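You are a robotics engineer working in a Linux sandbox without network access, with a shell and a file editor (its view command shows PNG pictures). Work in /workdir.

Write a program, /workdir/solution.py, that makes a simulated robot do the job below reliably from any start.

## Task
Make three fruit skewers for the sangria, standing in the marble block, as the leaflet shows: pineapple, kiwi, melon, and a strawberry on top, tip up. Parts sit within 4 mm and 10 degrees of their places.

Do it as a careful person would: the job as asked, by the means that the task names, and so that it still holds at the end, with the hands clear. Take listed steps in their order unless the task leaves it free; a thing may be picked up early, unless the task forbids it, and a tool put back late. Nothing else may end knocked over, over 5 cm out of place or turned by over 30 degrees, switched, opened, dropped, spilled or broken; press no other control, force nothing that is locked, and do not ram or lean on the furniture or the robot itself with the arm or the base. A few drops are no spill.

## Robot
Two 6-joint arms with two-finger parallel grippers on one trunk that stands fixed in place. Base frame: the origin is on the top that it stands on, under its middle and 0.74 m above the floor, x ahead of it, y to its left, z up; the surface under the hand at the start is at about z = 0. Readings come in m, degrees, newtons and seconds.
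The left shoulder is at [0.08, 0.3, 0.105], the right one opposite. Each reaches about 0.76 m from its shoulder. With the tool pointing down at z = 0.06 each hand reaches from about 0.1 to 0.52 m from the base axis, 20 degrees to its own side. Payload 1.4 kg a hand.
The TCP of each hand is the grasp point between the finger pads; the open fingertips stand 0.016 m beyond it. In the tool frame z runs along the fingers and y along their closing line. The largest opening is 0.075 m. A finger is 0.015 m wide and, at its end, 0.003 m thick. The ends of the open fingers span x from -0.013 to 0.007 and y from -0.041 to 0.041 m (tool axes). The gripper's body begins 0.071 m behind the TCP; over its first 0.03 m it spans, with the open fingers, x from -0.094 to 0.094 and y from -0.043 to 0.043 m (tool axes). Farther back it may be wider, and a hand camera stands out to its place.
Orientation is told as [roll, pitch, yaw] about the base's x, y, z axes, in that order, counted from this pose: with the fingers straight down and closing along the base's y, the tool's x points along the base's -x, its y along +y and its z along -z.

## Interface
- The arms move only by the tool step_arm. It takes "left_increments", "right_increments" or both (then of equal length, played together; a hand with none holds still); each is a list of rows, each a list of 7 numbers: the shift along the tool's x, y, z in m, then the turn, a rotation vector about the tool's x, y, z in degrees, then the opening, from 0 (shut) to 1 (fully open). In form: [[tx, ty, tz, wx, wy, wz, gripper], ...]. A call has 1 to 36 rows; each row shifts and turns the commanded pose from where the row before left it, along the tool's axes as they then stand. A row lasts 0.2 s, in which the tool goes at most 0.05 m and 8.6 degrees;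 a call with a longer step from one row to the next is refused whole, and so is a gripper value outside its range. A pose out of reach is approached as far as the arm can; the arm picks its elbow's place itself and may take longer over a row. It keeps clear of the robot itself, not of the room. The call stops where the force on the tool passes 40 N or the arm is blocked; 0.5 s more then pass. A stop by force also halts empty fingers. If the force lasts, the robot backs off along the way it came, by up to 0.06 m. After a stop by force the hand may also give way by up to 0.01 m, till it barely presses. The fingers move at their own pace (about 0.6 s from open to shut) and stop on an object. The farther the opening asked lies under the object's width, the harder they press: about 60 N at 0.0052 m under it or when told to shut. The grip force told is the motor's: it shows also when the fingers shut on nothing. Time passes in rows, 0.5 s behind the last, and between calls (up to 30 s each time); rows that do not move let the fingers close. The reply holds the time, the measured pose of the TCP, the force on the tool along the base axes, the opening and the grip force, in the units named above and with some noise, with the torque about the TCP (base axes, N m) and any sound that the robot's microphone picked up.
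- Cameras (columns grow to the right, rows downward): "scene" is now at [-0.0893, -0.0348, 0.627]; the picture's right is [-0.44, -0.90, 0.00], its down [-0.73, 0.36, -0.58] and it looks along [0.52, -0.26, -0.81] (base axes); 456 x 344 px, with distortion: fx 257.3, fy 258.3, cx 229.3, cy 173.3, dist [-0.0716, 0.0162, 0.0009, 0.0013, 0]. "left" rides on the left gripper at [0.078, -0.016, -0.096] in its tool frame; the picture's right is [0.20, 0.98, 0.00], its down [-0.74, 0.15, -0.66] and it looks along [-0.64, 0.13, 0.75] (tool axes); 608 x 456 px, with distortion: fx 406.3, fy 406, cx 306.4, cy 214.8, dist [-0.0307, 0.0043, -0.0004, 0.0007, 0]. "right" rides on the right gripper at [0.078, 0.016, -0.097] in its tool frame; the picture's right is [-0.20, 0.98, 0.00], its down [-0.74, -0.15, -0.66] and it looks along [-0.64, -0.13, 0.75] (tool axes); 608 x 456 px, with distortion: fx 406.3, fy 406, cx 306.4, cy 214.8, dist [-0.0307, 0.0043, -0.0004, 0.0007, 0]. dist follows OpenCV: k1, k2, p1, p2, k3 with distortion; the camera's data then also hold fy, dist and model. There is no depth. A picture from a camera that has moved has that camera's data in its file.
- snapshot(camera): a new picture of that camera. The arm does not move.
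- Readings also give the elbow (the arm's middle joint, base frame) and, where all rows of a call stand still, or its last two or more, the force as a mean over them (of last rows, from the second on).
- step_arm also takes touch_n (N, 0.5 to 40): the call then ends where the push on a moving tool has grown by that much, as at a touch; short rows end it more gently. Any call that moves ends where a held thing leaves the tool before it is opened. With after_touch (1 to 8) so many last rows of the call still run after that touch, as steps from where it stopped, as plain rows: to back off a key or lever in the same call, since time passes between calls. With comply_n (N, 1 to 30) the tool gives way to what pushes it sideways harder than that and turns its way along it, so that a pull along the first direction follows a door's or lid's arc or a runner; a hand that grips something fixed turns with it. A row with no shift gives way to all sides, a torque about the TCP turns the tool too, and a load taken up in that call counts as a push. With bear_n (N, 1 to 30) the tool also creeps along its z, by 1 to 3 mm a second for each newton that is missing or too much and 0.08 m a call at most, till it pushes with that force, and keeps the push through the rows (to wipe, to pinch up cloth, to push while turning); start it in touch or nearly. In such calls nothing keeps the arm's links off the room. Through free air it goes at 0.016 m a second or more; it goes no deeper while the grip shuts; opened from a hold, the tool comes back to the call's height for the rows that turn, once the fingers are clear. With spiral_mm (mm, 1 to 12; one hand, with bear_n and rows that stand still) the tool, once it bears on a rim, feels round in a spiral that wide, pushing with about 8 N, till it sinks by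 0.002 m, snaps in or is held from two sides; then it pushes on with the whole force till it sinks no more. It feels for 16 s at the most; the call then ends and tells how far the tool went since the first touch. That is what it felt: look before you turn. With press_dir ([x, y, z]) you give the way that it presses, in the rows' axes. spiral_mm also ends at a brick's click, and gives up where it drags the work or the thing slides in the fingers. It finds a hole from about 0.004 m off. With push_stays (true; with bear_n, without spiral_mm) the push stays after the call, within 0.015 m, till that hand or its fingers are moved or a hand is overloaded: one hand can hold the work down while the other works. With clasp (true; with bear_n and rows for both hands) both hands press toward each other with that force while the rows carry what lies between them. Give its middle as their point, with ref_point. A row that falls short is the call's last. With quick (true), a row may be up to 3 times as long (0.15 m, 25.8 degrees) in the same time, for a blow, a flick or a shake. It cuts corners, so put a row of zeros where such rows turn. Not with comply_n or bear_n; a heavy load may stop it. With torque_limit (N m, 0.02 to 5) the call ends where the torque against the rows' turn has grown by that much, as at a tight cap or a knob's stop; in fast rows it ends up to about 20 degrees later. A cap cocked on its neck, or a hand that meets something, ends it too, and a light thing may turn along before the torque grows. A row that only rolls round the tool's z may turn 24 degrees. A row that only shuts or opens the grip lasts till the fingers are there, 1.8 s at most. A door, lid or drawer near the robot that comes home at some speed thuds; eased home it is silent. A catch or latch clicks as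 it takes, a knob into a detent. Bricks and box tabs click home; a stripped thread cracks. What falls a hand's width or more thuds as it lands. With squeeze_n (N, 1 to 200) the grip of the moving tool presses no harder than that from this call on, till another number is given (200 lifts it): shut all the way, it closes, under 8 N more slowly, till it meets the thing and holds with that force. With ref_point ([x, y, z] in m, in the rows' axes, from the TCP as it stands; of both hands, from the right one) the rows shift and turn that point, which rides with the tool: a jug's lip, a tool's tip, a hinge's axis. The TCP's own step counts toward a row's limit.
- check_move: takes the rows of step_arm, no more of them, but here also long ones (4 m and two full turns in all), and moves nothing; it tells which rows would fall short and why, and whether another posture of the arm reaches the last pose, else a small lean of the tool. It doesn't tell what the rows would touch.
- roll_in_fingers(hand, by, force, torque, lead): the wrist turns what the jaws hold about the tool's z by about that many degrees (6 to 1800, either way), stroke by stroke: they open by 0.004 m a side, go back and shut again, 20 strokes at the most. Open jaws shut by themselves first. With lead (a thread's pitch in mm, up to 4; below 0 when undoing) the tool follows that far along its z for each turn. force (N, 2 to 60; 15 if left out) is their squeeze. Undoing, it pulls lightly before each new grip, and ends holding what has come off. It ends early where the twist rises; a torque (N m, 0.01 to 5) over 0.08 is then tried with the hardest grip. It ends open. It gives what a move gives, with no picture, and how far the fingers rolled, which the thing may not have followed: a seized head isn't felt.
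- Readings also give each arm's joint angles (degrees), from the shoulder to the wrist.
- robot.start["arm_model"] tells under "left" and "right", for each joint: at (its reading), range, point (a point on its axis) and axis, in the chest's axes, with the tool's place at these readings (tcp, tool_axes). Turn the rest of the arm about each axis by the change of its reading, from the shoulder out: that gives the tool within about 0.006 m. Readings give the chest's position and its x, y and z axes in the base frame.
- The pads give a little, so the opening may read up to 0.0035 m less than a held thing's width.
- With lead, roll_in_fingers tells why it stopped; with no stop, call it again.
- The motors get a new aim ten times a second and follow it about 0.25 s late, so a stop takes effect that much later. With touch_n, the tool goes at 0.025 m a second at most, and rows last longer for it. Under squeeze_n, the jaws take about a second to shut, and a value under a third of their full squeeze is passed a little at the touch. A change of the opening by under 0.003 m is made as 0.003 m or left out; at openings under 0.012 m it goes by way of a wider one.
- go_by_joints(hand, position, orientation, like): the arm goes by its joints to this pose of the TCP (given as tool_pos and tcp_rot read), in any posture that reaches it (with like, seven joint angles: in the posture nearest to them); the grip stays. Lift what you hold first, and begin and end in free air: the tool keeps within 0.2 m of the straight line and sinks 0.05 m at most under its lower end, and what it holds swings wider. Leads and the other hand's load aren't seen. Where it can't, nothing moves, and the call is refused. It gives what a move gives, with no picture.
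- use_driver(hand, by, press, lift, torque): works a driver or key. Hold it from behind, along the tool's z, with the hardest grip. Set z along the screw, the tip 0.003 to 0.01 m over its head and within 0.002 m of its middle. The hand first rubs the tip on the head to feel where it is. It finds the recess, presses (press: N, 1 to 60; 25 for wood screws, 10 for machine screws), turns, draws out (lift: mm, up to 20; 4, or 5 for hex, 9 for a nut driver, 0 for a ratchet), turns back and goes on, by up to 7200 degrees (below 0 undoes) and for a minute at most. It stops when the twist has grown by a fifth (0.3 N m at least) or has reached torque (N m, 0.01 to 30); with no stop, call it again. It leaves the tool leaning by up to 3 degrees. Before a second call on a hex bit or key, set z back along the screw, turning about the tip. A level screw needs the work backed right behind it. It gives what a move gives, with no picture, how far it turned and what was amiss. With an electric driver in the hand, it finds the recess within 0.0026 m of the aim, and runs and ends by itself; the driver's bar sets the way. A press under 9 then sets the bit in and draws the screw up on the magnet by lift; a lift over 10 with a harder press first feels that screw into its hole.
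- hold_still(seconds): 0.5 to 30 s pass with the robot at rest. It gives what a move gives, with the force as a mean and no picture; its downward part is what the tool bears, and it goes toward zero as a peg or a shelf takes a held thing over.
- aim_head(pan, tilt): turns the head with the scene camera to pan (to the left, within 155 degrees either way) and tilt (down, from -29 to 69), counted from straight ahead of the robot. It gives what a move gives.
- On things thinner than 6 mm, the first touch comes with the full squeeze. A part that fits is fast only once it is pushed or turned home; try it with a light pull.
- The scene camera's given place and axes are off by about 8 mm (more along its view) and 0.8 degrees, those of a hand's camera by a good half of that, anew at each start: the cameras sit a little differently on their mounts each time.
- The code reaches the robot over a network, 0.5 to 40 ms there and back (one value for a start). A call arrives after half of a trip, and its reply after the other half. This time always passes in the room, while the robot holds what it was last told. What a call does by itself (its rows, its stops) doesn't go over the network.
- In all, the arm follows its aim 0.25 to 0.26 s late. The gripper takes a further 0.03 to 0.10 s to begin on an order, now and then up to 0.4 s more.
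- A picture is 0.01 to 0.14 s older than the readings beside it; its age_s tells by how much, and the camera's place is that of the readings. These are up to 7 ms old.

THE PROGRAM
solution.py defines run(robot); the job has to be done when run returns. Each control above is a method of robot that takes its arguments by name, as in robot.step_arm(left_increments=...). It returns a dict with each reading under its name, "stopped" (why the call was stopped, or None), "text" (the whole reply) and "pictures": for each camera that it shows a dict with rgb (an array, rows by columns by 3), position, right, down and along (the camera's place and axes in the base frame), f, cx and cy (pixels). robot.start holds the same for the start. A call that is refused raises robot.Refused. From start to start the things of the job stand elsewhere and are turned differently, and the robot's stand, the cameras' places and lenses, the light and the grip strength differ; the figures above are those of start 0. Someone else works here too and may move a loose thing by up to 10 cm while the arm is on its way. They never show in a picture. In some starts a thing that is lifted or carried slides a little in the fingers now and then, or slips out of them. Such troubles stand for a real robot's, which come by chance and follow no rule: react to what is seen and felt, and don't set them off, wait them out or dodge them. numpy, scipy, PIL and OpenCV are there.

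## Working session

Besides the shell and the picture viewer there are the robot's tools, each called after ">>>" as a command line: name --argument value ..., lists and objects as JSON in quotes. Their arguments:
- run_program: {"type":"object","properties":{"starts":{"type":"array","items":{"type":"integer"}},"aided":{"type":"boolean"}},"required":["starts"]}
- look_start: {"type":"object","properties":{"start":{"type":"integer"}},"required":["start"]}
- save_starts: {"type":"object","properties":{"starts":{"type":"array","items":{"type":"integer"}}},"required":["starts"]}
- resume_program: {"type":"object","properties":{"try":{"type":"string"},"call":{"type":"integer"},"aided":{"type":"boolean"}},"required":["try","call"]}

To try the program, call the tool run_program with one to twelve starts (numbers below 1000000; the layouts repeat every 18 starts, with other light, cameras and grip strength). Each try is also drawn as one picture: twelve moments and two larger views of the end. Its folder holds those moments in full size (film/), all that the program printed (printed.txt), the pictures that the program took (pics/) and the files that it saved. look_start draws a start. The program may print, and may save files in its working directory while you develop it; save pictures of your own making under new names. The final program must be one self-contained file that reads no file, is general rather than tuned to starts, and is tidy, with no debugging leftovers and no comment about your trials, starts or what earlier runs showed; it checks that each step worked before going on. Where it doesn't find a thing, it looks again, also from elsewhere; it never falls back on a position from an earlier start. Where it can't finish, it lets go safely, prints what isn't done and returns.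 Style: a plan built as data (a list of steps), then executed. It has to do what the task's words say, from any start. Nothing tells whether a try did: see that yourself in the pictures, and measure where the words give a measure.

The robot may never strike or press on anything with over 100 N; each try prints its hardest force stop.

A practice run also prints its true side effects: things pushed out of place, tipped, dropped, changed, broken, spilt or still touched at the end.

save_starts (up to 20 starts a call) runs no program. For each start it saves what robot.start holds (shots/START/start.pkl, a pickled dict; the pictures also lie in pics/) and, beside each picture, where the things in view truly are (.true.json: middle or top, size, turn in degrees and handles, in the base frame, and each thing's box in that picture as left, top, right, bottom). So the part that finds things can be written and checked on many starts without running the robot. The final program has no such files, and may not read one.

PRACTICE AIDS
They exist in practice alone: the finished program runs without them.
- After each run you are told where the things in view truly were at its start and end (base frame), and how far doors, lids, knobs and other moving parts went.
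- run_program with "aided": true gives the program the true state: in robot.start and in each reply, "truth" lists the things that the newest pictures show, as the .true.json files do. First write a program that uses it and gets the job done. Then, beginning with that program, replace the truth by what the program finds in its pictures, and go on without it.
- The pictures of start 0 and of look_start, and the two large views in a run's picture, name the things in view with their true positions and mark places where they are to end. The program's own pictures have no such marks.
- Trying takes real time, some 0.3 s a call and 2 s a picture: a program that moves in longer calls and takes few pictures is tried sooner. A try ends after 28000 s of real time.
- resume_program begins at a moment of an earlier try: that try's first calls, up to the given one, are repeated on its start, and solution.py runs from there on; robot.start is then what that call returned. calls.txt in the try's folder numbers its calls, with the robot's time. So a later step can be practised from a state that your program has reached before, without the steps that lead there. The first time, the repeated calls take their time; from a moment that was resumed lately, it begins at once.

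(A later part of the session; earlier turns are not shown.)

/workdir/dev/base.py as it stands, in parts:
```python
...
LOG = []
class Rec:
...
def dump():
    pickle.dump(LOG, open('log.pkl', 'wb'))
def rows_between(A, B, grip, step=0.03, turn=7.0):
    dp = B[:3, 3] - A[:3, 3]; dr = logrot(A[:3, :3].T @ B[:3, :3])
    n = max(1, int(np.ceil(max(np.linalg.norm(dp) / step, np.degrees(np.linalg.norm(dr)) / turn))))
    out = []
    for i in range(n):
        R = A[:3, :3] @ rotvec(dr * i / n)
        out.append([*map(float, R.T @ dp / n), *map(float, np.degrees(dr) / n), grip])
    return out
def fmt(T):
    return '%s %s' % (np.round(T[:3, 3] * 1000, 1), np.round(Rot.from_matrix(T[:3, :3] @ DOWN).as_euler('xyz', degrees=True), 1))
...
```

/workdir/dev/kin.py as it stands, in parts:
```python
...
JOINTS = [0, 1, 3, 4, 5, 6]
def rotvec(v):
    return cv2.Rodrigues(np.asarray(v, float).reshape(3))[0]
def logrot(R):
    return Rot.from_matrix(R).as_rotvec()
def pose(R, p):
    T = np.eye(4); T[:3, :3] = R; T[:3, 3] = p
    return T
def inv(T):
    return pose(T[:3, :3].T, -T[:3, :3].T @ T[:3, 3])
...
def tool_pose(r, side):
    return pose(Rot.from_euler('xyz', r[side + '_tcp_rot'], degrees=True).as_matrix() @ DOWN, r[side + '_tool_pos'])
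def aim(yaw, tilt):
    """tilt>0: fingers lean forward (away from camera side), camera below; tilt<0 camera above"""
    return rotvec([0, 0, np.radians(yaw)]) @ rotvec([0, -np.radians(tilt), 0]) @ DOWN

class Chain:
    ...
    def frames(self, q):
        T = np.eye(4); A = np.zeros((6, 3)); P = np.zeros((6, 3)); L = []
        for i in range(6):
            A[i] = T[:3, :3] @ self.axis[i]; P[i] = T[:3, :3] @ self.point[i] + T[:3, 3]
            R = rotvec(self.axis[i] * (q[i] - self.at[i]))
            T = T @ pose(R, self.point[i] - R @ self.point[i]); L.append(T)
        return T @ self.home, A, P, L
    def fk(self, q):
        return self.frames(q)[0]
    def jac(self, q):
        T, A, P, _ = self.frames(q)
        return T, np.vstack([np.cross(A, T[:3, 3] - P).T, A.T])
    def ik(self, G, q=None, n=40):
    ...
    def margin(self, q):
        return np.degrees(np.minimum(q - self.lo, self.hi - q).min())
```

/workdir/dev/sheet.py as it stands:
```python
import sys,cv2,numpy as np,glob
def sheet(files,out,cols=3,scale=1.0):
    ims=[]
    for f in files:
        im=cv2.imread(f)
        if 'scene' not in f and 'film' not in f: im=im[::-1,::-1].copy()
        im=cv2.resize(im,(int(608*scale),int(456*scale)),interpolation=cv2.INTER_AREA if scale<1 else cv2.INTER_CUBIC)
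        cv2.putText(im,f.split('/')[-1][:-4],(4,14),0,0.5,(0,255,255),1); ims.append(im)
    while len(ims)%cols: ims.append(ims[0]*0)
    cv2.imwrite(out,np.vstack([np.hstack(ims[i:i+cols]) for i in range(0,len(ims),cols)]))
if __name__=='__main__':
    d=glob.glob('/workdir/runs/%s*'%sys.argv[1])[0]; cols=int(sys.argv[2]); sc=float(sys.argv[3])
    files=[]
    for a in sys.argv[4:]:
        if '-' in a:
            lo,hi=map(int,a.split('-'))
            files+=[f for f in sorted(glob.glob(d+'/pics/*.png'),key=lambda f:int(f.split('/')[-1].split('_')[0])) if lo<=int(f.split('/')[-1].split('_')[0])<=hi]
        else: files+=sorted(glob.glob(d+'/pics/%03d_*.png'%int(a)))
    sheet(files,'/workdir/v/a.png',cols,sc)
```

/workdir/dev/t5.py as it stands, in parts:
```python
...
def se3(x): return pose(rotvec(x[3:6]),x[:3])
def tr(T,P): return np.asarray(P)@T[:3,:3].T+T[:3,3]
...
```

View /workdir/v/a.png

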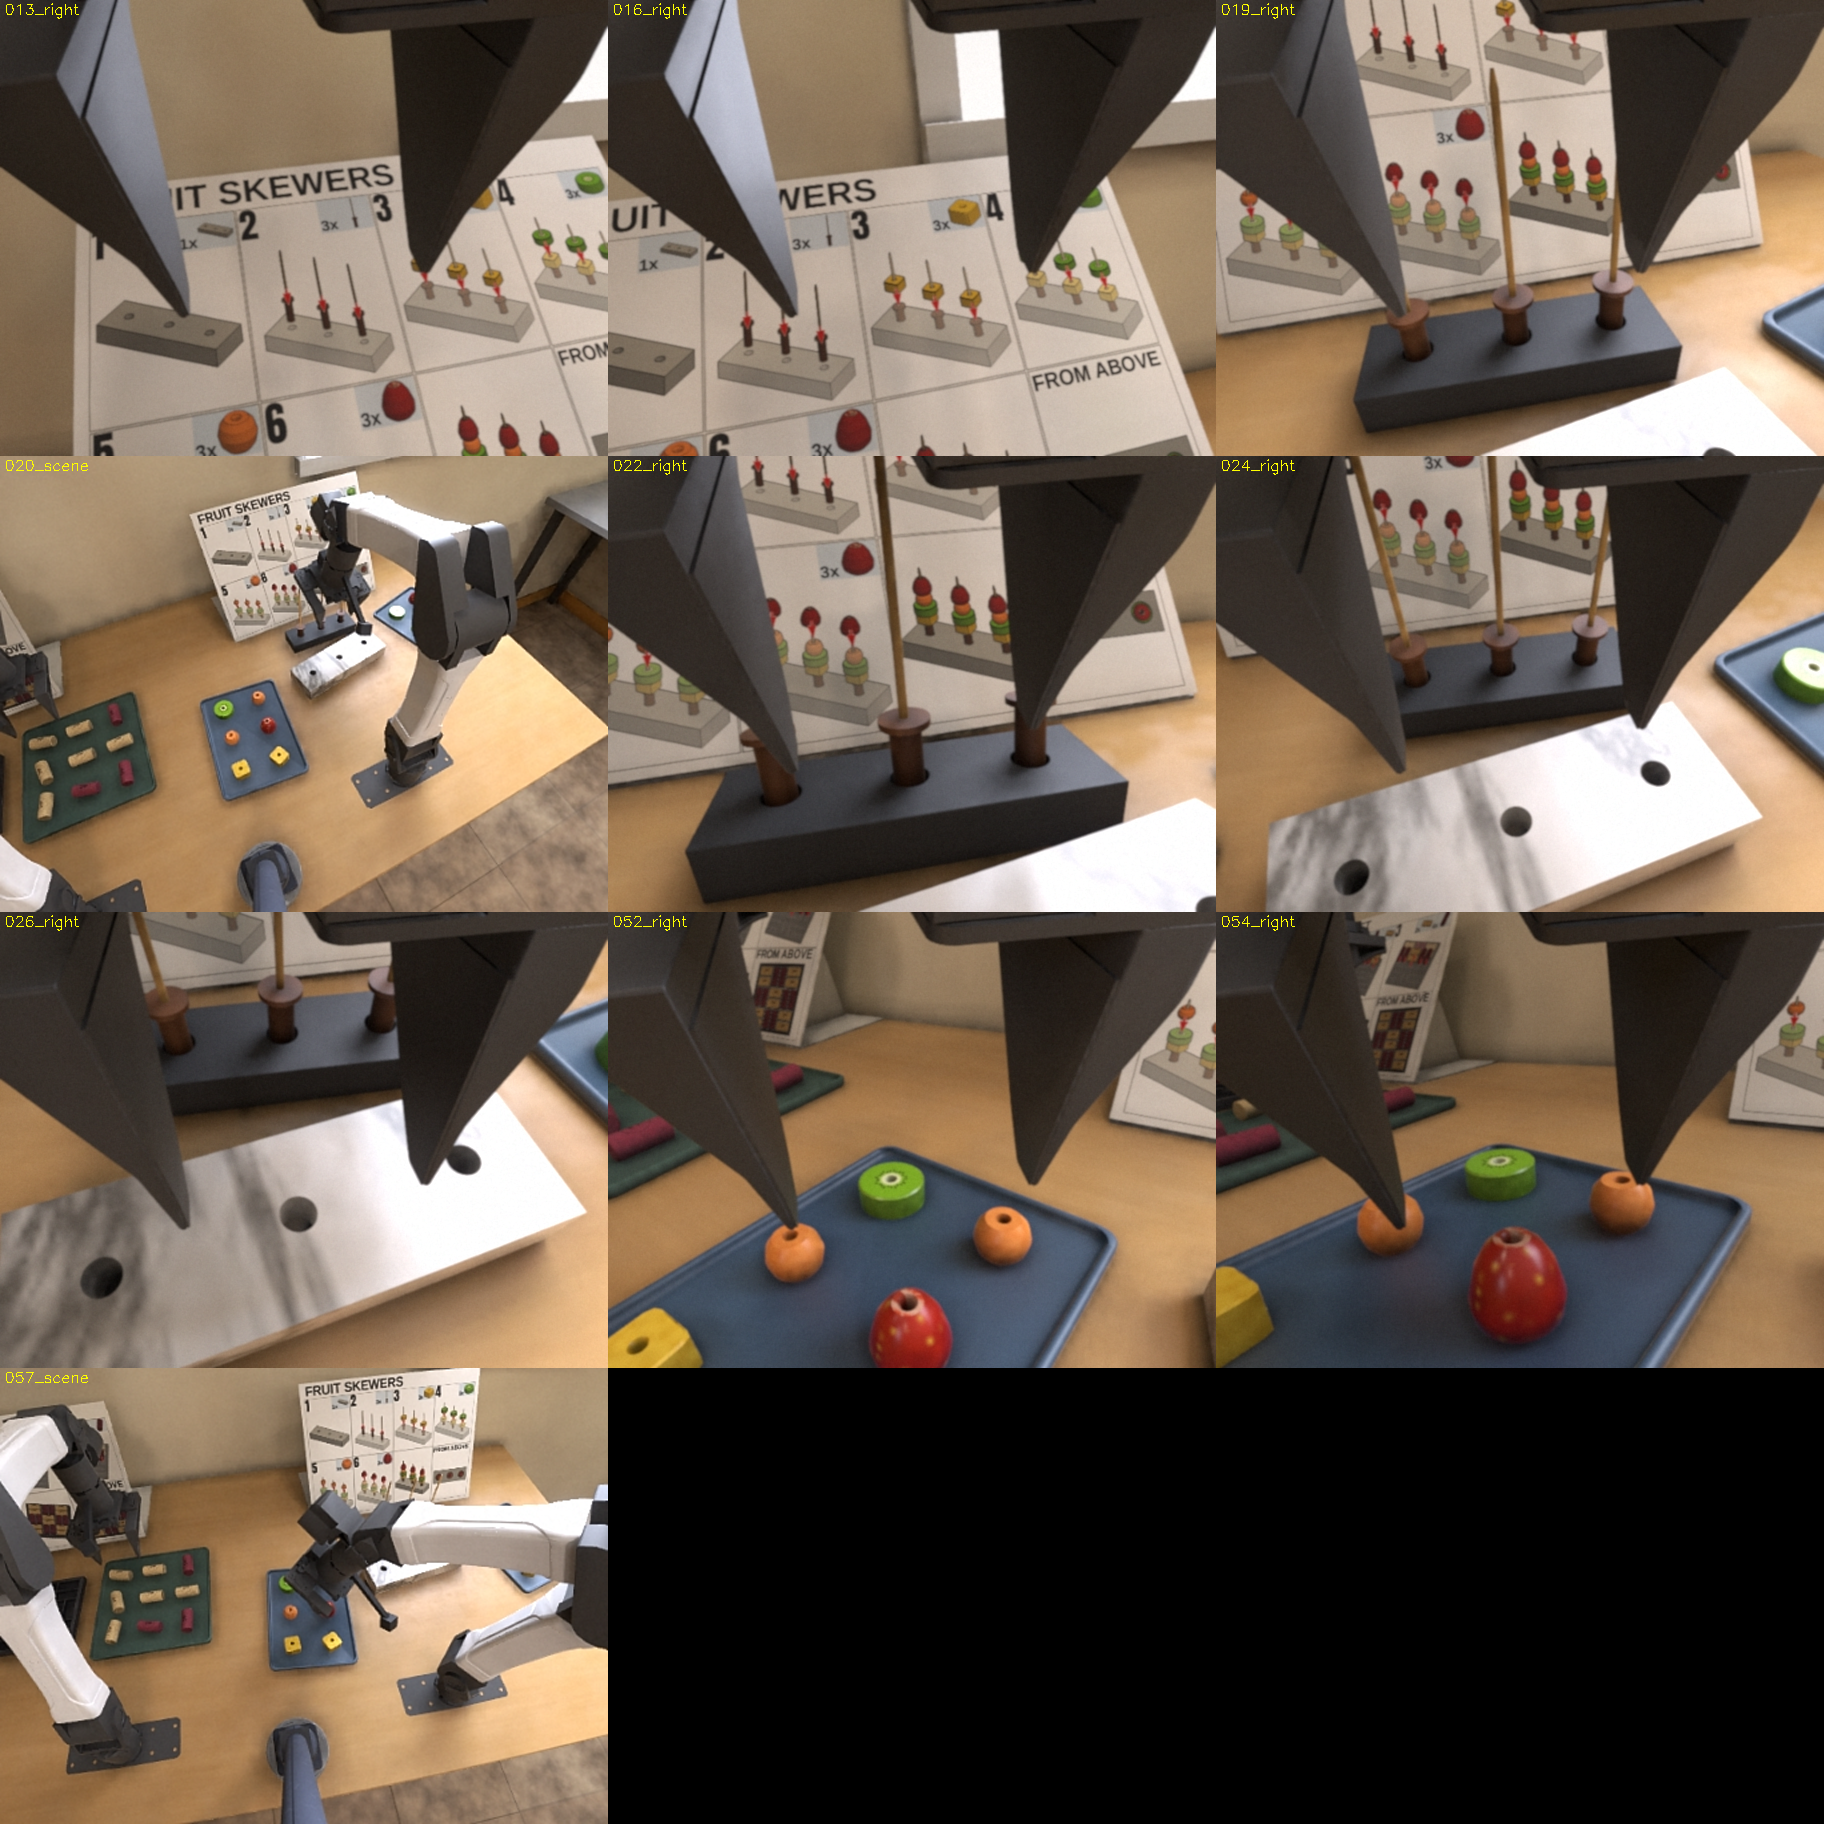

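```bash
cd /workdir/dev; python3 t6.py; python3 - <<'E'
import json,glob,pickle
for s in (8,13):
    L=pickle.load(open(f'../runs/005_start{s}/log.pkl','rb'))
    st=L[0][2]
    print(s, st['right_tool_pos'], st['right_tcp_rot'], st['right_joint angles'])
    seen=set()
    for t in L[-1][2]['truth']+L[-3][2]['truth']+L[-5][2]['truth']:
        k=(t['name'],tuple(t['centre']))
        if k not in seen: seen.add(k); print('  ',t)
print(st['arm_model']['right'])
E
```

```text
== 3 right 18 ik-vs-read [-0.01  0.04 -0.05  0.03 -0.01 -0.02] [0.06 0.05 0.04 0.04 0.05 0.05] M spread [0.35 0.46 0.18]
+flex+backlash rms 0.85 off [-2.1  -0.01  1.63  3.25  1.11 -2.49] mount [-1.03  2.95  3.32] [ 0.26  0.24 -0.87]
     flex [-0.    0.06 -0.09  0.64  1.23  1.07] bl [-0.09  0.05  0.01  0.03  0.01  0.02] gain [0. 0. 0. 0. 0. 0.] geo [ 0.19 -0.38] base [0. 0. 0.] [0. 0. 0.]
+all rms 0.59 off [-2.08  1.06 -0.85  2.14  0.94 -2.27] mount [-1.3   2.45  3.77] [ 0.33  0.25 -0.73]
     flex [-0.   -0.37  0.48  1.02  1.5  -0.3 ] bl [-0.08  0.02 -0.04 -0.02  0.    0.12] gain [-0.33  5.75  0.73  2.75  0.72 -0.2 ] geo [0.23 0.05] base [ 3.9   3.9  -1.26] [-0.33 -0.96  0.08]
== 3 left 18 ik-vs-read [-0.01 -0.02 -0.01  0.01  0.01 -0.  ] [0.03 0.05 0.05 0.04 0.04 0.03] M spread [0.75 0.94 0.24]
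+flex+backlash rms 0.54 off [-1.78 -1.12  2.48  2.72  0.17 -0.61] mount [-2.99  3.63  0.88] [-0.3   0.11  0.62]
     flex [ 0.    0.07 -0.28  1.19  2.31 -0.31] bl [-0.12 -0.03 -0.03 -0.   -0.05 -0.15] gain [0. 0. 0. 0. 0. 0.] geo [0.38 0.14] base [0. 0. 0.] [0. 0. 0.]
+all rms 0.52 off [-1.71 -0.6   1.79  3.36  0.19 -0.6 ] mount [-3.08  3.97  0.85] [-0.28  0.12  0.63]
     flex [-0.   -0.05 -0.21  0.81  2.02 -0.24] bl [-0.12 -0.01 -0.01 -0.01 -0.05 -0.16] gain [ 0.25  1.21 -0.46 -1.11 -0.14 -0.01] geo [0.37 0.06] base [ 3.42 -4.01 -3.77] [ 0.23 -0.21 -0.07]
== 8 right 29 ik-vs-read [-0.03 -0.    0.    0.01  0.   -0.04] [0.05 0.04 0.04 0.04 0.04 0.05] M spread [0.31 0.26 0.16]
+flex+backlash rms 0.49 off [ 1.27 -1.09  0.68  0.66  0.91 -3.48] mount [-3.02 -2.75  1.61] [-0.1   0.88 -0.65]
     flex [0.   0.18 0.1  0.65 0.17 0.43] bl [-0.14 -0.07 -0.01 -0.02 -0.06 -0.07] gain [0. 0. 0. 0. 0. 0.] geo [0.24 0.15] base [0. 0. 0.] [0. 0. 0.]
+all rms 0.45 off [ 0.97  0.49  0.14  0.11  0.86 -3.54] mount [-3.07 -3.49  2.82] [ 0.    0.88 -0.67]
     flex [ 0.   -0.2   0.28  0.92  2.3   0.24] bl [-0.14 -0.06 -0.01 -0.02 -0.05 -0.07] gain [-0.03  4.28 -0.2   0.45  1.35  0.06] geo [0.24 0.12] base [4.19 0.5  2.7 ] [ 0.07 -0.56  0.08]
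== 13 right 28 ik-vs-read [-0.01  0.01 -0.   -0.01 -0.01 -0.02] [0.05 0.05 0.05 0.05 0.04 0.05] M spread [0.27 0.3  0.18]
+flex+backlash rms 0.61 off [ 0.75 -0.45  0.77 -0.51  1.4   0.87] mount [ 1.48  2.7  -8.03] [-0.64  0.06  0.33]
     flex [-0.    0.06 -0.03  0.6  -0.21  0.05] bl [-0.17 -0.01 -0.01 -0.03 -0.04 -0.02] gain [0. 0. 0. 0. 0. 0.] geo [0.26 0.18] base [0. 0. 0.] [0. 0. 0.]
+all rms 0.50 off [ 0.59  2.02 -0.44 -1.87  1.24  0.74] mount [ 1.15  3.51 -7.93] [-0.42  0.1   0.32]
     flex [ 0.   -0.67  0.47  0.99  3.41 -0.15] bl [-0.16 -0.02 -0.02 -0.03 -0.05 -0.05] gain [-0.11  9.38 -0.09  1.99  3.22  0.03] geo [0.26 0.12] base [0.86 0.4  3.61] [ 0.09 -0.82  0.02]
8 [0.1903, -0.6283, 0.1166] [-0.1, -0.1, -0.2] [-62.1, 22.1, 0.0, 80.1, 77.8, 90.0, -61.8]
   {'name': 'marble skewer block', 'centre': [0.266, -0.315, 0.016], 'size': [0.22, 0.076, 0.032], 'yaw': -47.0, 'tilt': 0, 'foot_top_z': [0.0, 0.032]}
   {'name': 'skewer', 'centre': [0.444, -0.277, 0.086], 'size': [0.022, 0.022, 0.16], 'yaw': -78.0, 'tilt': 0, 'foot_top_z': [0.006, 0.166]}
   {'name': 'pineapple chunk', 'centre': [0.314, -0.057, 0.015], 'size': [0.029, 0.029, 0.019], 'yaw': 103.0, 'tilt': 0, 'foot_top_z': [0.005, 0.024]}
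   {'name': 'melon ball', 'centre': [0.465, -0.116, 0.017], 'size': [0.029, 0.029, 0.023], 'yaw': 69.0, 'tilt': 0, 'foot_top_z': [0.005, 0.028]}
   {'name': 'hulled strawberry', 'centre': [0.278, -0.586, 0.021], 'size': [0.033, 0.033, 0.032], 'yaw': 53.0, 'tilt': 0, 'foot_top_z': [0.005, 0.037]}
   {'name': 'skewer', 'centre': [0.454, -0.331, 0.086], 'size': [0.022, 0.022, 0.16], 'yaw': -77.0, 'tilt': 0, 'foot_top_z': [0.006, 0.166]}
   {'name': 'pineapple chunk', 'centre': [0.322, -0.132, 0.015], 'size': [0.029, 0.029, 0.019], 'yaw': 35.0, 'tilt': 0, 'foot_top_z': [0.005, 0.024]}
   {'name': 'melon ball', 'centre': [0.385, -0.049, 0.017], 'size': [0.029, 0.029, 0.023], 'yaw': 1.0, 'tilt': 0, 'foot_top_z': [0.005, 0.028]}
   {'name': 'hulled strawberry', 'centre': [0.349, -0.578, 0.021], 'size': [0.033, 0.033, 0.032], 'yaw': -15.0, 'tilt': 0, 'foot_top_z': [0.005, 0.037]}
   {'name': 'skewer', 'centre': [0.466, -0.385, 0.086], 'size': [0.022, 0.022, 0.16], 'yaw': -78.0, 'tilt': 0, 'foot_top_z': [0.006, 0.166]}
   {'name': 'kiwi round', 'centre': [0.457, -0.041, 0.013], 'size': [0.04, 0.04, 0.016], 'yaw': -50.0, 'tilt': 0, 'foot_top_z': [0.005, 0.021]}
   {'name': 'melon ball', 'centre': [0.206, -0.595, 0.017], 'size': [0.029, 0.029, 0.023], 'yaw': -66.0, 'tilt': 0, 'foot_top_z': [0.005, 0.028]}
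   {'name': 'hulled strawberry', 'centre': [0.394, -0.124, 0.021], 'size': [0.033, 0.033, 0.032], 'yaw': -84.0, 'tilt': 0, 'foot_top_z': [0.005, 0.037]}
   {'name': 'pale cork', 'centre': [0.427, 0.26, 0.016], 'size': [0.022, 0.022, 0.046], 'yaw': -2.0, 'tilt': 90, 'foot_top_z': [0.003, 0.029]}
   {'name': 'pale cork', 'centre': [0.427, 0.336, 0.016], 'size': [0.022, 0.022, 0.046], 'yaw': -15.0, 'tilt': 90, 'foot_top_z': [0.003, 0.029]}
   {'name': 'pale cork', 'centre': [0.355, 0.26, 0.016], 'size': [0.022, 0.022, 0.046], 'yaw': 0.0, 'tilt': 90, 'foot_top_z': [0.003, 0.029]}
   {'name': 'kiwi round', 'centre': [0.269, -0.511, 0.013], 'size': [0.04, 0.04, 0.016], 'yaw': 87.0, 'tilt': 0, 'foot_top_z': [0.005, 0.021]}
   {'name': 'kiwi round', 'centre': [0.341, -0.503, 0.013], 'size': [0.04, 0.04, 0.016], 'yaw': 19.0, 'tilt': 0, 'foot_top_z': [0.005, 0.021]}
13 [0.1604, -0.5424, 0.1237] [-0.8, 0.3, -0.3] [-58.9, 1.7, 0.0, 103.2, 74.5, 90.7, -58.6]
   {'name': 'marble skewer block', 'centre': [0.265, -0.296, 0.016], 'size': [0.22, 0.076, 0.032], 'yaw': -51.0, 'tilt': 0, 'foot_top_z': [0.0, 0.032]}
   {'name': 'skewer', 'centre': [0.423, -0.256, 0.086], 'size': [0.022, 0.022, 0.16], 'yaw': -77.0, 'tilt': 0, 'foot_top_z': [0.006, 0.166]}
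   {'name': 'pineapple chunk', 'centre': [0.227, -0.008, 0.015], 'size': [0.029, 0.029, 0.019], 'yaw': 85.0, 'tilt': 0, 'foot_top_z': [0.005, 0.024]}
   {'name': 'melon ball', 'centre': [0.352, -0.112, 0.017], 'size': [0.029, 0.029, 0.023], 'yaw': 51.0, 'tilt': 0, 'foot_top_z': [0.005, 0.028]}
   {'name': 'hulled strawberry', 'centre': [0.348, -0.61, 0.021], 'size': [0.033, 0.033, 0.032], 'yaw': 65.0, 'tilt': 0, 'foot_top_z': [0.005, 0.037]}
   {'name': 'skewer', 'centre': [0.435, -0.309, 0.086], 'size': [0.022, 0.022, 0.16], 'yaw': -77.0, 'tilt': 0, 'foot_top_z': [0.006, 0.166]}
   {'name': 'pineapple chunk', 'centre': [0.212, -0.082, 0.015], 'size': [0.029, 0.029, 0.019], 'yaw': 17.0, 'tilt': 0, 'foot_top_z': [0.005, 0.024]}
   {'name': 'melon ball', 'centre': [0.298, -0.023, 0.017], 'size': [0.029, 0.029, 0.023], 'yaw': -17.0, 'tilt': 0, 'foot_top_z': [0.005, 0.028]}
   {'name': 'hulled strawberry', 'centre': [0.416, -0.586, 0.021], 'size': [0.033, 0.033, 0.032], 'yaw': -3.0, 'tilt': 0, 'foot_top_z': [0.005, 0.037]}
   {'name': 'skewer', 'centre': [0.447, -0.363, 0.086], 'size': [0.022, 0.022, 0.16], 'yaw': -77.0, 'tilt': 0, 'foot_top_z': [0.006, 0.166]}
   {'name': 'kiwi round', 'centre': [0.368, -0.038, 0.013], 'size': [0.04, 0.04, 0.016], 'yaw': -68.0, 'tilt': 0, 'foot_top_z': [0.005, 0.021]}
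   {'name': 'melon ball', 'centre': [0.28, -0.634, 0.017], 'size': [0.029, 0.029, 0.023], 'yaw': -54.0, 'tilt': 0, 'foot_top_z': [0.005, 0.028]}
   {'name': 'hulled strawberry', 'centre': [0.282, -0.097, 0.021], 'size': [0.033, 0.033, 0.032], 'yaw': -102.0, 'tilt': 0, 'foot_top_z': [0.005, 0.037]}
   {'name': 'pale cork', 'centre': [0.427, 0.26, 0.016], 'size': [0.022, 0.022, 0.046], 'yaw': -2.0, 'tilt': 90, 'foot_top_z': [0.003, 0.029]}
   {'name': 'pale cork', 'centre': [0.427, 0.336, 0.016], 'size': [0.022, 0.022, 0.046], 'yaw': -15.0, 'tilt': 90, 'foot_top_z': [0.003, 0.029]}
   {'name': 'pale cork', 'centre': [0.355, 0.26, 0.016], 'size': [0.022, 0.022, 0.046], 'yaw': 0.0, 'tilt': 90, 'foot_top_z': [0.003, 0.029]}
   {'name': 'kiwi round', 'centre': [0.323, -0.538, 0.013], 'size': [0.04, 0.04, 0.016], 'yaw': 99.0, 'tilt': 0, 'foot_top_z': [0.005, 0.021]}
   {'name': 'kiwi round', 'centre': [0.391, -0.515, 0.013], 'size': [0.04, 0.04, 0.016], 'yaw': 31.0, 'tilt': 0, 'foot_top_z': [0.005, 0.021]}
{'at': [-58.88, 1.71, 0.0, 103.24, 74.55, 90.65, -58.62], 'range': [[-148.0, 173.0], [-88.0, 118.0], [0.0, 0.0], [2.0, 175.0], [-88.0, 88.0], [2.0, 178.0], [-118.0, 118.0]], 'point': [[0.06, -0.3, -0.0409], [0.0704, -0.3171, 0.0], [0.0704, -0.3171, 0.0], [0.0744, -0.3238, 0.2639], [0.2048, -0.5397, 0.2587], [0.2255, -0.5741, 0.1851], [0.2049, -0.5408, 0.1494]], 'axis': [[0.0, 0.0, 1.0], [0.8561, 0.5168, 0.0], [0.0, 0.0, 0.0], [0.8561, 0.5168, 0.0], [0.8561, 0.5168, 0.0], [-0.5168, 0.8561, -0.0089], [-0.0052, -0.0135, -0.9999]], 'slides': [False, False, False, False, False, False, False], 'tcp': [0.1602, -0.5424, 0.0187], 'tool_axes': [[-1.0, 0.0047, 0.0051], [0.0046, 0.9999, -0.0135], [-0.0052, -0.0135, -0.9999]]}
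```

```bash
cd /workdir/dev; cat > t9.py <<'E'
exec(open('t5.py').read().split("if __name__")[0])
np.set_printoptions(linewidth=200,suppress=True,precision=2)
for s,side in((3,'right'),(3,'left'),(8,'right'),(13,'right')):
    L=pickle.load(open(f'../runs/005_start{s}/log.pkl','rb')); st=L[0][2]; ch=Chain(st,side)
    def grav(q):
        T,A,Pj,L=ch.frames(q); pts=[(Pj[2]+Pj[1])/2,(Pj[3]+Pj[2])/2,Pj[4],Pj[5],tr(T,[-.04,0,-.09])]; ms=[1.3,1.0,.45,.35,.6]
        return np.array([sum(np.cross(p-Pj[j],[0,0,-9.81*m])@A[j] for k,(p,m) in enumerate(zip(pts,ms)) if k+1>=j) for j in range(6)])
    T0=tool_pose(st,side); cmd=T0.copy(); C=[];Q=[];bad=0
    for n,k,o in L:
        if n=='step_arm' and side+'_increments' in k:
            for r in k[side+'_increments']: cmd=cmd@pose(rotvec(np.radians(r[3:6])),r[:3])
            if o['stopped'] or 'short' in o['text']: print('stop at',len(C),o['stopped']); break
            C.append(cmd.copy()); Q.append(ch.ik(tool_pose(o,side),np.radians(o[side+'_joint angles'])[JOINTS])[0])
    Q=np.array(Q); G=np.array([grav(q) for q in Q]); d=np.diff(np.vstack([Q[:1],Q]),axis=0); S=np.sign(d); use=abs(d)>np.radians(1.5)
    def res(x):
        A=T0@se3(x[:6])@inv(T0)
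        Qc=np.array([ch.ik(A@c,q)[0] for c,q in zip(C,Q)])
        return np.degrees(Q-Qc)-x[6:12]*G+x[12:18]*S
    r=least_squares(lambda x:np.r_[(res(x)*use).ravel(),x[6:12]*.01],np.zeros(18),max_nfev=4,diff_step=None,x_scale=[.01]*6+[1]*12); x=r.x
    e=res(x)
    print(s,side,len(Q),'A',x[:3]*1000,np.degrees(x[3:6]),'sag',x[6:12],'db',x[12:18],'rms',np.array([e[use[:,j],j].std() for j in range(6)]),'Gmean',G.mean(0))
E
python3 t9.py
```

```text
stop at 0 NoneTraceback (most recent call last):
  File "/workdir/dev/t9.py", line 19, in <module>
    r=least_squares(lambda x:np.r_[(res(x)*use).ravel(),x[6:12]*.01],np.zeros(18),max_nfev=4,diff_step=None,x_scale=[.01]*6+[1]*12); x=r.x
    return func(*args, **kwargs)
    vector_fun = VectorFunction(
        fun_wrapped,
    ...<6 lines>...
        workers=workers
    )
    self._update_fun()
    ~~~~~~~~~~~~~~~~^^
    self.f = self.fun_wrapped(xp_copy(self.x))
             ~~~~~~~~~~~~~~~~^^^^^^^^^^^^^^^^^
    return np.atleast_1d(self.fun(x))
                         ~~~~~~~~^^^
    return self.f(x, *self.args, **self.kwargs)
           ~~~~~~^^^^^^^^^^^^^^^^^^^^^^^^^^^^^^
  File "/workdir/dev/t9.py", line 19, in <lambda>
    r=least_squares(lambda x:np.r_[(res(x)*use).ravel(),x[6:12]*.01],np.zeros(18),max_nfev=4,diff_step=None,x_scale=[.01]*6+[1]*12); x=r.x
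                                    ~~~^^^
  File "/workdir/dev/t9.py", line 18, in res
    return np.degrees(Q-Qc)-x[6:12]*G+x[12:18]*S
                            ~~~~~~~^~
ValueError: operands could not be broadcast together with shapes (6,) (0,) 
```

```bash
cd /workdir/dev; python3 - <<'E'
import pickle
L=pickle.load(open(f'../runs/005_start8/log.pkl','rb'))
print(L[1][2]['text']); print(L[3][2]['text'])
for n,k,o in L:
    if n=='snapshot': print({a:b for a,b in o['pictures']['right'].items() if a!='rgb'}); break
E
sed -i "s/or 'short' in o\['text'\]/or 'fell short' in o['text']/" t9.py; python3 t9.py
```

```text
clock: 1.0
left_tool_pos: [0.3979, 0.2964, 0.1154]
left_tcp_rot: [0.0, 0.7, 0.1]
left_ft_force: [1.0, -0.2, 0.4]
left_ft_torque: [0.0, 0.01, -0.01]
left_opening: 0.075
left_grasp_force: 0.1
left_joint angles: [0.5, 25.3, 0.0, 75.9, 79.5, 90.0, 0.7]
left_elbow: [0.193, 0.299, 0.3441]
right_tool_pos: [0.1808, -0.6261, 0.1578]
right_tcp_rot: [0.2, 0.2, -0.3]
right_ft_force: [1.9, -4.9, 0.8]
right_ft_torque: [0.01, -0.04, -0.04]
right_opening: 0.075
right_grasp_force: 0.0
right_joint angles: [-63.2, 22.1, 0.0, 70.7, 87.5, 90.1, -62.9]
right_elbow: [0.114, -0.406, 0.35]
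right joints allow a turn about the tool's z of: [0.0, -50.0]
chest position: [0.0, 0.0001, 0.105]
chest axes: [[1.0, 0.0, 0.0], [0.0, 1.0, 0.0], [0.0, 0.0, 1.0]]
head pan, tilt: [-31.3, 51.8]
clock: 10.9
left_tool_pos: [0.3979, 0.2964, 0.1154]
left_tcp_rot: [0.0, 0.7, 0.2]
left_ft_force: [-0.1, -0.2, 0.4]
left_ft_torque: [-0.02, 0.0, -0.03]
left_opening: 0.075
left_grasp_force: 0.0
left_joint angles: [0.5, 25.3, 0.0, 75.9, 79.5, 90.0, 0.7]
left_elbow: [0.193, 0.299, 0.3441]
right_tool_pos: [0.2976, -0.2194, 0.1092]
right_tcp_rot: [-0.5, -19.8, -81.0]
right_ft_force: [4.9, 0.6, 2.6]
right_ft_torque: [0.09, 0.04, 0.05]
right_opening: 0.075
right_grasp_force: 0.0
right_joint angles: [22.0, -2.2, 0.0, 109.3, 78.0, 109.1, 104.0]
right_elbow: [0.0689, -0.296, 0.369]
right joints allow a turn about the tool's z of: [10.0, -240.0]
chest position: [0.0, 0.0001, 0.105]
chest axes: [[1.0, 0.0, 0.0], [0.0, 1.0, 0.0], [0.0, 0.0, 1.0]]
head pan, tilt: [-31.3, 51.8]
{'position': array([ 0.2976, -0.1123,  0.1736]), 'right': array([ 0.9974, -0.0393,  0.0612]), 'down': array([-0.0726, -0.4886,  0.8695]), 'along': array([-0.0043, -0.8716, -0.4902]), 'f': 406.3, 'cx': 306.4, 'cy': 214.8, 'fy': 406.0, 'dist': array([-0.0307,  0.0043, -0.0004,  0.0007,  0.    ]), 'model': 'radial', 'age_s': 0.028}
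3 right 47 A [-6.93 14.48 24.72] [ 1.59  1.41 -1.86] sag [-0.   -0.68  0.15  0.75 -0.21  0.  ] db [ 1.11 -0.24  0.87 -0.11  0.03  1.15] rms [5.81 3.51 2.04 1.49 2.51 5.58] Gmean [ 0.    3.12  5.16  0.52  0.   -0.  ]
3 left 46 A [-2.22 -5.21 13.25] [ 2.01 -0.74 -0.18] sag [0.   0.1  0.18 1.29 4.   0.02] db [0.23 0.71 0.8  0.25 0.38 0.28] rms [0.69 0.41 1.27 0.52 1.19 0.46] Gmean [ 0.    5.76  5.13  0.48  0.05 -0.  ]
8 right 44 A [-0.98 -1.63  0.48] [-0.02  0.16 -0.11] sag [0.   0.01 0.01 0.01 0.73 5.94] db [0.29 0.34 0.53 0.34 0.42 0.29] rms [0.15 0.21 0.25 0.2  0.12 0.18] Gmean [0.   3.   4.97 0.39 0.03 0.  ]
13 right 44 A [ 0.21 -0.32 -0.04] [-0.04  0.12 -0.05] sag [-0.   -0.04  0.   -0.08  0.39 -1.11] db [0.26 0.24 0.55 0.3  0.37 0.43] rms [0.19 0.24 0.25 0.22 0.15 0.27] Gmean [ 0.    2.78  4.98  0.4   0.05 -0.  ]
```

```bash
cd /workdir/dev; cat > e4.py <<'E'
def tr(T,P): return np.asarray(P)@T[:3,:3].T+T[:3,3]
DB=np.radians([.28,.3,.54,.32,.4,.35])
OFF=np.radians([1.27,-1.09,0.68,0.66,0.91,-3.48]); FLEX=np.radians([0,.18,.1,.65,.17,.43])
out=open('log.txt','w')
def say(*a): print(*a,file=out,flush=True)
class Arm2:
    def __init__(s,robot,side):
        s.robot=robot; s.side=side; s.ch=Chain(robot.start,side); s.take(robot.start); s.qc=s.q.copy(); s.grip=1.0; s.dir=np.zeros(6)
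    def take(s,r):
        s.r=r; s.q=s.ch.ik(tool_pose(r,s.side),np.radians(r[s.side+'_joint angles'])[JOINTS])[0]
    def grav(s,q):
        T,A,Pj,L=s.ch.frames(q); pts=[(Pj[2]+Pj[1])/2,(Pj[3]+Pj[2])/2,Pj[4],Pj[5],tr(T,[-.04,0,-.09])]; ms=[1.3,1.0,.45,.35,.6]
        return np.array([sum(np.cross(p-Pj[j],[0,0,-9.81*m])@A[j] for k,(p,m) in enumerate(zip(pts,ms)) if k+1>=j) for j in range(6)])
    def true(s,q=None):
        q=s.q if q is None else q
        return s.ch.fk(q+OFF+FLEX*s.grav(q))
    def solve(s,G,q=None):
        q,e=s.ch.ik(G,q)
        assert e<1e-3,('ik',fmt(G))
        q=q-OFF-FLEX*s.grav(q)
        assert s.ch.margin(q)>.5,('limit',fmt(G),np.degrees(q))
        return q
    def send(s,Q,rest=0,step=.03,**k):
        rows=[]; T=s.ch.fk(s.qc)
        for q in Q:
            U=s.ch.fk(q); rows+=rows_between(T,U,s.grip,step,7); T=U
        rows+=[[0,0,0,0,0,0,s.grip]]*rest; q0=s.q
        for i in range(0,len(rows),36):
            s.take(s.robot.step_arm(**{s.side+'_increments':rows[i:i+36]},**k))
            if s.r['stopped']: say('   STOP',s.r['stopped']); break
        s.qc=Q[-1].copy() if not s.r['stopped'] else s.q.copy()
    def line(s,G,step=.02,**k):
        A=s.true(); dp=G[:3,3]-A[:3,3]; dr=logrot(A[:3,:3].T@G[:3,:3]); n=max(1,int(np.ceil(max(np.linalg.norm(dp)/step,np.linalg.norm(dr)/.1))))
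        Q=[s.q]
        for i in range(1,n+1): Q.append(s.solve(pose(A[:3,:3]@rotvec(dr*i/n),A[:3,3]+dp*i/n),Q[-1]))
        C=[]; qc=s.qc.copy(); ref=s.q.copy()
        for q in Q[1:]:
            d=q-ref; mv=abs(d)>np.radians(.08)
            qc=np.where(mv,q+DB*np.sign(d),qc); ref=np.where(mv,q,ref); C.append(qc); s.dir=np.where(mv,np.sign(d),s.dir)
        s.send(C,rest=1,**k); s.report(G,'line')
    def report(s,G,w):
        T=s.true(); r=s.r
        say('t=%.1f'%r['clock'],w,fmt(G),'err',np.round((T[:3,3]-G[:3,3])*1000,1),np.round(np.degrees(logrot(T[:3,:3]@G[:3,:3].T)),1),'lag',np.round(np.degrees(s.qc-s.q),2),'F',r[s.side+'_ft_force'],r[s.side+'_opening'],r[s.side+'_grasp_force'])
    def settle(s,G,tol=.0005):
        for it in range(8):
            T=s.true(); J=s.ch.jac(s.q)[1]; W=np.array([1,1,1,.04,.04,.04])
            e=np.r_[G[:3,3]-T[:3,3],logrot(G[:3,:3]@T[:3,:3].T)]*W
            if np.linalg.norm(e[:3])<tol: break
            J=J*W[:,None]; best=None
            for m in range(1,64):
                j=[i for i in range(6) if m>>i&1]; d=np.zeros(6); d[j]=np.linalg.lstsq(J[:,j],e,rcond=None)[0]
                c=np.sum((J@d-e)**2)+np.sum((np.linalg.norm(J,axis=0)*np.radians(np.where(d*s.dir>0,.04,.09)))[j]**2)
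                if best is None or c<best[0]: best=(c,d)
            d=best[1]; q0=s.q
            qc=np.where(d==0,s.qc,np.where(d*s.dir>0,s.qc+d,s.q+d+.7*DB*np.sign(d))); s.dir=np.where(d==0,s.dir,np.sign(d))
            s.send([qc],rest=0); say('      want',np.round(np.degrees(d),2),'got',np.round(np.degrees(s.q-q0),2)); s.report(G,'   settle')
    def fingers(s,g,**k):
        s.grip=g; s.take(s.robot.step_arm(**{s.side+'_increments':[[0,0,0,0,0,0,g]]},**k)); say('fingers',g,s.r[s.side+'_opening'],s.r[s.side+'_grasp_force'],s.r['stopped'])
def run(robot):
    robot=Rec(robot)
    try:
        a=Arm2(robot,'right')
        def see(name,near,cam='right'):
            o=robot.snapshot(camera=cam); c=[t for t in o['truth'] if name in t['name']]
            t=min(c,key=lambda t:np.linalg.norm(np.array(t['centre'][:2])-near[:2])); say('   truth',len(LOG)-1,t); return np.array(t['centre'])
        def at(R,p,grasp=(0,0,0)): return pose(R,np.array(p)-R@grasp)
        T=a.true(); a.line(pose(T[:3,:3],[T[0,3],T[1,3],.15])); a.line(pose(aim(-20,20),[.3,-.45,.18])); 
        hole=np.array([.266,-.315,0])
        for sk,hl in ((np.array([.454,-.331,0]),hole),):
            R=aim(0,15); a.grip=.5
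            a.line(pose(R,sk+[-.06,0,.12])); p=see('skewer',sk); a.line(pose(R,sk+[0,0,.12])); a.settle(pose(R,sk+[0,0,.12])); see('skewer',sk)
            a.fingers(0,squeeze_n=20); see('skewer',sk)
            a.line(pose(R,sk+[0,0,.16]),step=.01); see('skewer',sk)
            G=pose(R,hl+[0,0,.156]); a.line(G); a.settle(G); p=see('skewer',hl)
            G[:2,3]+=hl[:2]-p[:2]; G[2,3]+=.032+.08+.004-p[2]; a.settle(G); p=see('skewer',hl)
            for k in range(4):
                G[2,3]-=.008; a.line(G,step=.004,touch_n=6); see('skewer',hl)
                if a.r['stopped']: break
                a.settle(G,.001)
            G[2,3]-=.004; a.line(G,step=.004,touch_n=6); see('skewer',hl)
            a.fingers(.5); see('skewer',hl); G[0,3]-=.05; a.line(G); p=see('skewer',hl)
        tip=p[2]+.08
        for name,f,h,yaw in (('pine',[.322,-.132,0],.019,35),('kiwi',[.269,-.511,0],.016,-40),('melon',[.206,-.595,0],.023,-50),('straw',[.349,-.578,0],.032,-40)):
            f=np.array(f); R=aim(yaw,30); g=np.array([0,0,.010]); a.grip=.8
            T=a.true(); a.line(pose(aim(0,30),[.2,T[1,3],.21])); a.line(at(R,f+[0,0,.2],g)); a.line(at(R,f+[0,0,.06],g)); a.settle(at(R,f+[0,0,.06],g),.001); see(name,f)
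            G=at(R,f+[0,0,.016],g); a.line(G,step=.01); a.settle(G,.001); see(name,f); a.fingers(0,squeeze_n=4); see(name,f)
            a.line(at(R,f+[0,0,.2],g)); R=aim(-2,30)
            G=at(R,hole+[0,0,tip+.011+.008],g); a.line(G); a.settle(G); p=see(name,hole); s=see('skewer',hole)
            G[:2,3]+=s[:2]-p[:2]; G[2,3]+=tip+.003+h/2-p[2]; a.settle(G); p=see(name,hole)
            for k in range(3):
                G[2,3]-=.004; a.line(G,step=.002); a.settle(G,.0008)
            see(name,hole); see('skewer',hole)
            G[2,3]-=.02; a.line(G,step=.004); see(name,hole); see('skewer',hole)
            a.fingers(.8); G[0,3]-=.05; a.line(G); see(name,hole); see('skewer',hole,'scene')
    finally:
        dump()
E
cat kin.py cam.py base.py e4.py > ../solution.py
```

```text
(no output)
```

>>> run_program --starts '[8]' --aided true

```text
start 8: the program crashed; ended at 26 s after 25 calls; force stops 0; side effects: sk skewer is still touched; picture: runs/006_start8/film.png
truly, at the start (base frame, m): marble skewer block middle [0.266, -0.315, 0.016], turned -47.0 degrees; skewer middle [0.444, -0.277, 0.086], turned -78.0 degrees; pineapple chunk middle [0.314, -0.057, 0.015], turned 103.0 degrees; kiwi round middle [0.269, -0.511, 0.013], turned 87.0 degrees; melon ball middle [0.465, -0.116, 0.017], turned 69.0 degrees; hulled strawberry middle [0.278, -0.586, 0.021], turned 53.0 degrees; skewer middle [0.454, -0.331, 0.086], turned -77.0 degrees; pineapple chunk middle [0.322, -0.132, 0.015], turned 35.0 degrees; kiwi round middle [0.341, -0.503, 0.013], turned 19.0 degrees; melon ball middle [0.385, -0.049, 0.017], turned 1.0 degrees; hulled strawberry middle [0.349, -0.578, 0.021], turned -15.0 degrees; skewer middle [0.466, -0.385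, 0.086], turned -78.0 degrees; pineapple chunk middle [0.198, -0.519, 0.015], turned -32.0 degrees; kiwi round middle [0.457, -0.041, 0.013], turned -50.0 degrees; melon ball middle [0.206, -0.595, 0.017], turned -66.0 degrees; hulled strawberry middle [0.394, -0.124, 0.021], turned -84.0 degrees
truly, at the end (base frame, m): marble skewer block middle [0.266, -0.315, 0.016], turned -47.0 degrees; skewer middle [0.444, -0.277, 0.086], turned -78.0 degrees; pineapple chunk middle [0.314, -0.057, 0.015], turned 103.0 degrees; kiwi round middle [0.269, -0.511, 0.013], turned 87.0 degrees; melon ball middle [0.465, -0.116, 0.017], turned 69.0 degrees; hulled strawberry middle [0.278, -0.586, 0.021], turned 53.0 degrees; skewer middle [0.259, -0.314, 0.196], turned -78.0 degrees; pineapple chunk middle [0.322, -0.132, 0.015], turned 35.0 degrees; kiwi round middle [0.341, -0.503, 0.013], turned 19.0 degrees; melon ball middle [0.385, -0.049, 0.017], turned 1.0 degrees; hulled strawberry middle [0.349, -0.578, 0.021], turned -15.0 degrees; skewer middle [0.466, -0.385, 0.086], turned -78.0 degrees; kiwi round middle [0.457, -0.041, 0.013], turned -50.0 degrees; hulled strawberry middle [0.394, -0.124, 0.021], turned -84.0 degrees; pale cork middle [0.427, 0.26, 0.016], turned -2.0 degrees; pale cork middle [0.427, 0.336, 0.016], turned -15.0 degrees
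Traceback (most recent call last):
  File "solution.py", line 196, in run
    G[2,3]-=.008; a.line(G,step=.004,touch_n=6); see('skewer',hl)
                  ~~~~~~^^^^^^^^^^^^^^^^^^^^^^^
  File "solution.py", line 154, in line
    for i in range(1,n+1): Q.append(s.solve(pose(A[:3,:3]@rotvec(dr*i/n),A[:3,3]+dp*i/n),Q[-1]))
                                    ~~~~~~~^^^^^^^^^^^^^^^^^^^^^^^^^^^^^^^^^^^^^^^^^^^^^^^^^^^^
  File "solution.py", line 138, in solve
    assert e<1e-3,('ik',fmt(G))
           ^^^^^^
AssertionError: ('ik', '[ 260.5 -314.3  238.6] [ -0.1 -15.4   0.1]')
```

```bash
cd /workdir; cut -c1-230 runs/006*/log.txt; python3 dev/sheet.py 006 3 0.8 1-99
```

```text
t=1.2 line [ 191.5 -622.3  150. ] [1.6 1.7 4.6] err [-1.3  2.2  0.1] [-0.1 -0.  -0.1] lag [-0.01  1.01 -1.53  0.73 -0.05 -0.11] F [-2.7, 5.4, -3.7] 0.075 0.1
t=4.2 line [ 300. -450.  180.] [ -0. -20. -20.] err [-0.   1.2 -0.7] [ 0.3  0.4 -0.3] lag [ 0.1  -0.53  0.68 -0.61  0.32 -0.12] F [2.1, -3.7, 3.0] 0.075 0.0
t=6.8 line [ 394. -331.  120.] [  0. -15.   0.] err [-0.2 -0.6  1. ] [-0.1  0.1 -0.3] lag [ 0.35  0.27 -0.27 -0.57  0.24  0.18] F [-7.8, 0.4, -2.9] 0.0381 0.1
   truth 4 {'name': 'skewer', 'centre': [0.454, -0.331, 0.086], 'size': [0.022, 0.022, 0.16], 'yaw': -77.0, 'tilt': 0, 'foot_top_z': [0.006, 0.166]}
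t=8.4 line [ 454. -331.  120.] [  0. -15.   0.] err [-0.6 -0.6  0.6] [ 0.1 -0.1 -0.1] lag [ 0.41  0.54 -0.76  0.47  0.5   0.34] F [-5.6, 0.1, -2.3] 0.0381 0.1
      want [ 0.09  0.17 -0.11  0.    0.    0.  ] got [ 0.17  0.16 -0.18  0.01  0.05  0.16]
t=9.2    settle [ 454. -331.  120.] [  0. -15.   0.] err [0.2 0.5 0.3] [ 0.1 -0.1 -0.1] lag [ 0.33  0.55 -0.7   0.46  0.45  0.18] F [-6.1, 0.2, -2.0] 0.0381 0.1
      want [ 0.    0.04  0.    0.05  0.14 -0.16] got [ 0.02 -0.09  0.12 -0.12  0.04 -0.17]
t=9.9    settle [ 454. -331.  120.] [  0. -15.   0.] err [0.2 0.4 0.4] [-0.  -0.2  0.1] lag [ 0.3   0.69 -0.82  0.63  0.55 -0.24] F [-2.8, 0.1, -0.7] 0.0381 0.0
      want [0.   0.06 0.   0.05 0.15 0.  ] got [ 0.13  0.08 -0.11  0.12  0.38 -0.06]
t=10.7    settle [ 454. -331.  120.] [  0. -15.   0.] err [0.1 0.2 0.4] [-0.4 -0.1  0.2] lag [ 0.17  0.67 -0.71  0.56  0.31 -0.17] F [-3.4, 0.0, -0.6] 0.0381 0.0
   truth 9 {'name': 'skewer', 'centre': [0.454, -0.331, 0.086], 'size': [0.022, 0.022, 0.16], 'yaw': -77.0, 'tilt': 0, 'foot_top_z': [0.006, 0.166]}
fingers 0 0.0031 19.0 None
   truth 11 {'name': 'skewer', 'centre': [0.455, -0.334, 0.087], 'size': [0.022, 0.022, 0.16], 'yaw': -78.0, 'tilt': 2, 'foot_top_z': [0.006, 0.167]}
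t=15.6 line [ 454. -331.  160.] [  0. -15.   0.] err [-0.1 -0.1  1.3] [-0.  -0.2  0.1] lag [-0.26  0.5  -0.55  0.4  -0.37  0.39] F [-6.0, 1.6, -3.3] 0.0031 19.2
   truth 13 {'name': 'skewer', 'centre': [0.455, -0.333, 0.127], 'size': [0.022, 0.022, 0.16], 'yaw': -78.0, 'tilt': 2, 'foot_top_z': [0.047, 0.208]}
t=18.5 line [ 266. -315.  156.] [  0. -15.   0.] err [ 0.4 -0.3  0.3] [-0.1  0.3  0.1] lag [ 0.19 -0.62  0.86  0.12  0.29  0.42] F [2.3, -1.7, 2.3] 0.0031 19.0
      want [ 0.   -0.09  0.11  0.    0.    0.23] got [0.06 0.02 0.02 0.04 0.03 0.44]
t=19.2    settle [ 266. -315.  156.] [  0. -15.   0.] err [0.2 0.2 0.1] [-0.   0.4 -0.2] lag [ 0.13 -0.73  0.94  0.07  0.26  0.21] F [2.1, -2.0, 1.5] 0.0031 19.1
   truth 16 {'name': 'marble skewer block', 'centre': [0.266, -0.315, 0.016], 'size': [0.22, 0.076, 0.032], 'yaw': -47.0, 'tilt': 0, 'foot_top_z': [0.0, 0.032]}
      want [  0.     3.61 -25.53  21.58   0.    -0.26] got [  0.19   2.02 -19.36  16.94   0.12   0.08]
t=20.6    settle [ 266. -315.  256.] [  0. -15.   0.] err [-13.2   1.5 -24.7] [-0.1 -0.1 -0.2] lag [-0.06  1.8  -6.55  4.72  0.14 -0.59] F [-1.8, 0.2, -4.0] 0.0031 19.5
      want [  0.     5.31 -10.04   4.87   0.    -0.28] got [-0.03  0.22 -0.38  0.05 -0.01 -0.03]
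t=21.4    settle [ 266. -315.  256.] [  0. -15.   0.] err [-12.1   1.3 -23.8] [-0.1 -0.2 -0.2] lag [ -0.03   6.88 -16.22   9.54   0.15  -0.84] F [-1.6, -1.0, -4.5] 0.0031 19.4
      want [ 0.    5.09 -9.71  4.84  0.   -0.22] got [-0.01  0.21 -0.42  0.11 -0.06 -0.2 ]
t=22.1    settle [ 266. -315.  256.] [  0. -15.   0.] err [-11.2   1.3 -22.7] [-0.1 -0.3  0. ] lag [-2.000e-02  1.176e+01 -2.550e+01  1.426e+01  2.100e-01 -8.600e-01] F [-0.5, -1.0, -2.0] 0.0031 19.3
      want [ 0.    4.89 -9.33  4.75  0.07  0.  ] got [ 0.01  0.07 -0.07  0.    0.    0.01]
t=22.9    settle [ 266. -315.  256.] [  0. -15.   0.] err [-10.9   1.3 -22.6] [-0.1 -0.3  0. ] lag [-3.000e-02  1.658e+01 -3.476e+01  1.900e+01  2.800e-01 -8.700e-01] F [-1.7, 0.3, -3.4] 0.0031 19.7
      want [ 0.    4.82 -9.26  4.75  0.08  0.  ] got [ 0.06  0.38 -0.62 -0.07  0.02  0.06]
t=23.6    settle [ 266. -315.  256.] [  0. -15.   0.] err [ -8.4   1.3 -21.2] [-0.2 -0.6  0. ] lag [ -0.09  21.02 -43.4   23.82   0.35  -0.93] F [-1.9, -0.8, -2.6] 0.0031 19.3
      want [ 0.    4.46 -8.71  4.85  0.18  0.  ] got [-0.09  0.27 -0.35  0.08 -0.03 -0.08]
t=24.4    settle [ 266. -315.  256.] [  0. -15.   0.] err [ -7.4   1.  -20.6] [-0.2 -0.6  0. ] lag [ -0.    25.21 -51.76  28.59   0.55  -0.84] F [-2.0, -0.5, -4.5] 0.0031 18.8
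      want [ 0.    4.19 -8.39  4.79  0.08  0.  ] got [ 0. -0.  0. -0.  0.  0.]
t=25.2    settle [ 266. -315.  256.] [  0. -15.   0.] err [ -7.4   1.  -20.6] [-0.2 -0.6  0. ] lag [ -0.    29.4  -60.16  33.38   0.63  -0.84] F [-2.2, -0.6, -3.5] 0.0031 19.6
      want [ 0.    4.19 -8.39  4.79  0.08  0.  ] got [ 0.    0.02 -0.01 -0.01  0.    0.  ]
t=25.9    settle [ 266. -315.  256.] [  0. -15.   0.] err [ -7.3   1.  -20.6] [-0.2 -0.6  0. ] lag [ -0.    33.57 -68.54  38.18   0.71  -0.85] F [-3.0, 0.5, -3.1] 0.0031 19.5
   truth 25 {'name': 'marble skewer block', 'centre': [0.266, -0.315, 0.016], 'size': [0.22, 0.076, 0.032], 'yaw': -47.0, 'tilt': 0, 'foot_top_z': [0.0, 0.032]}
```

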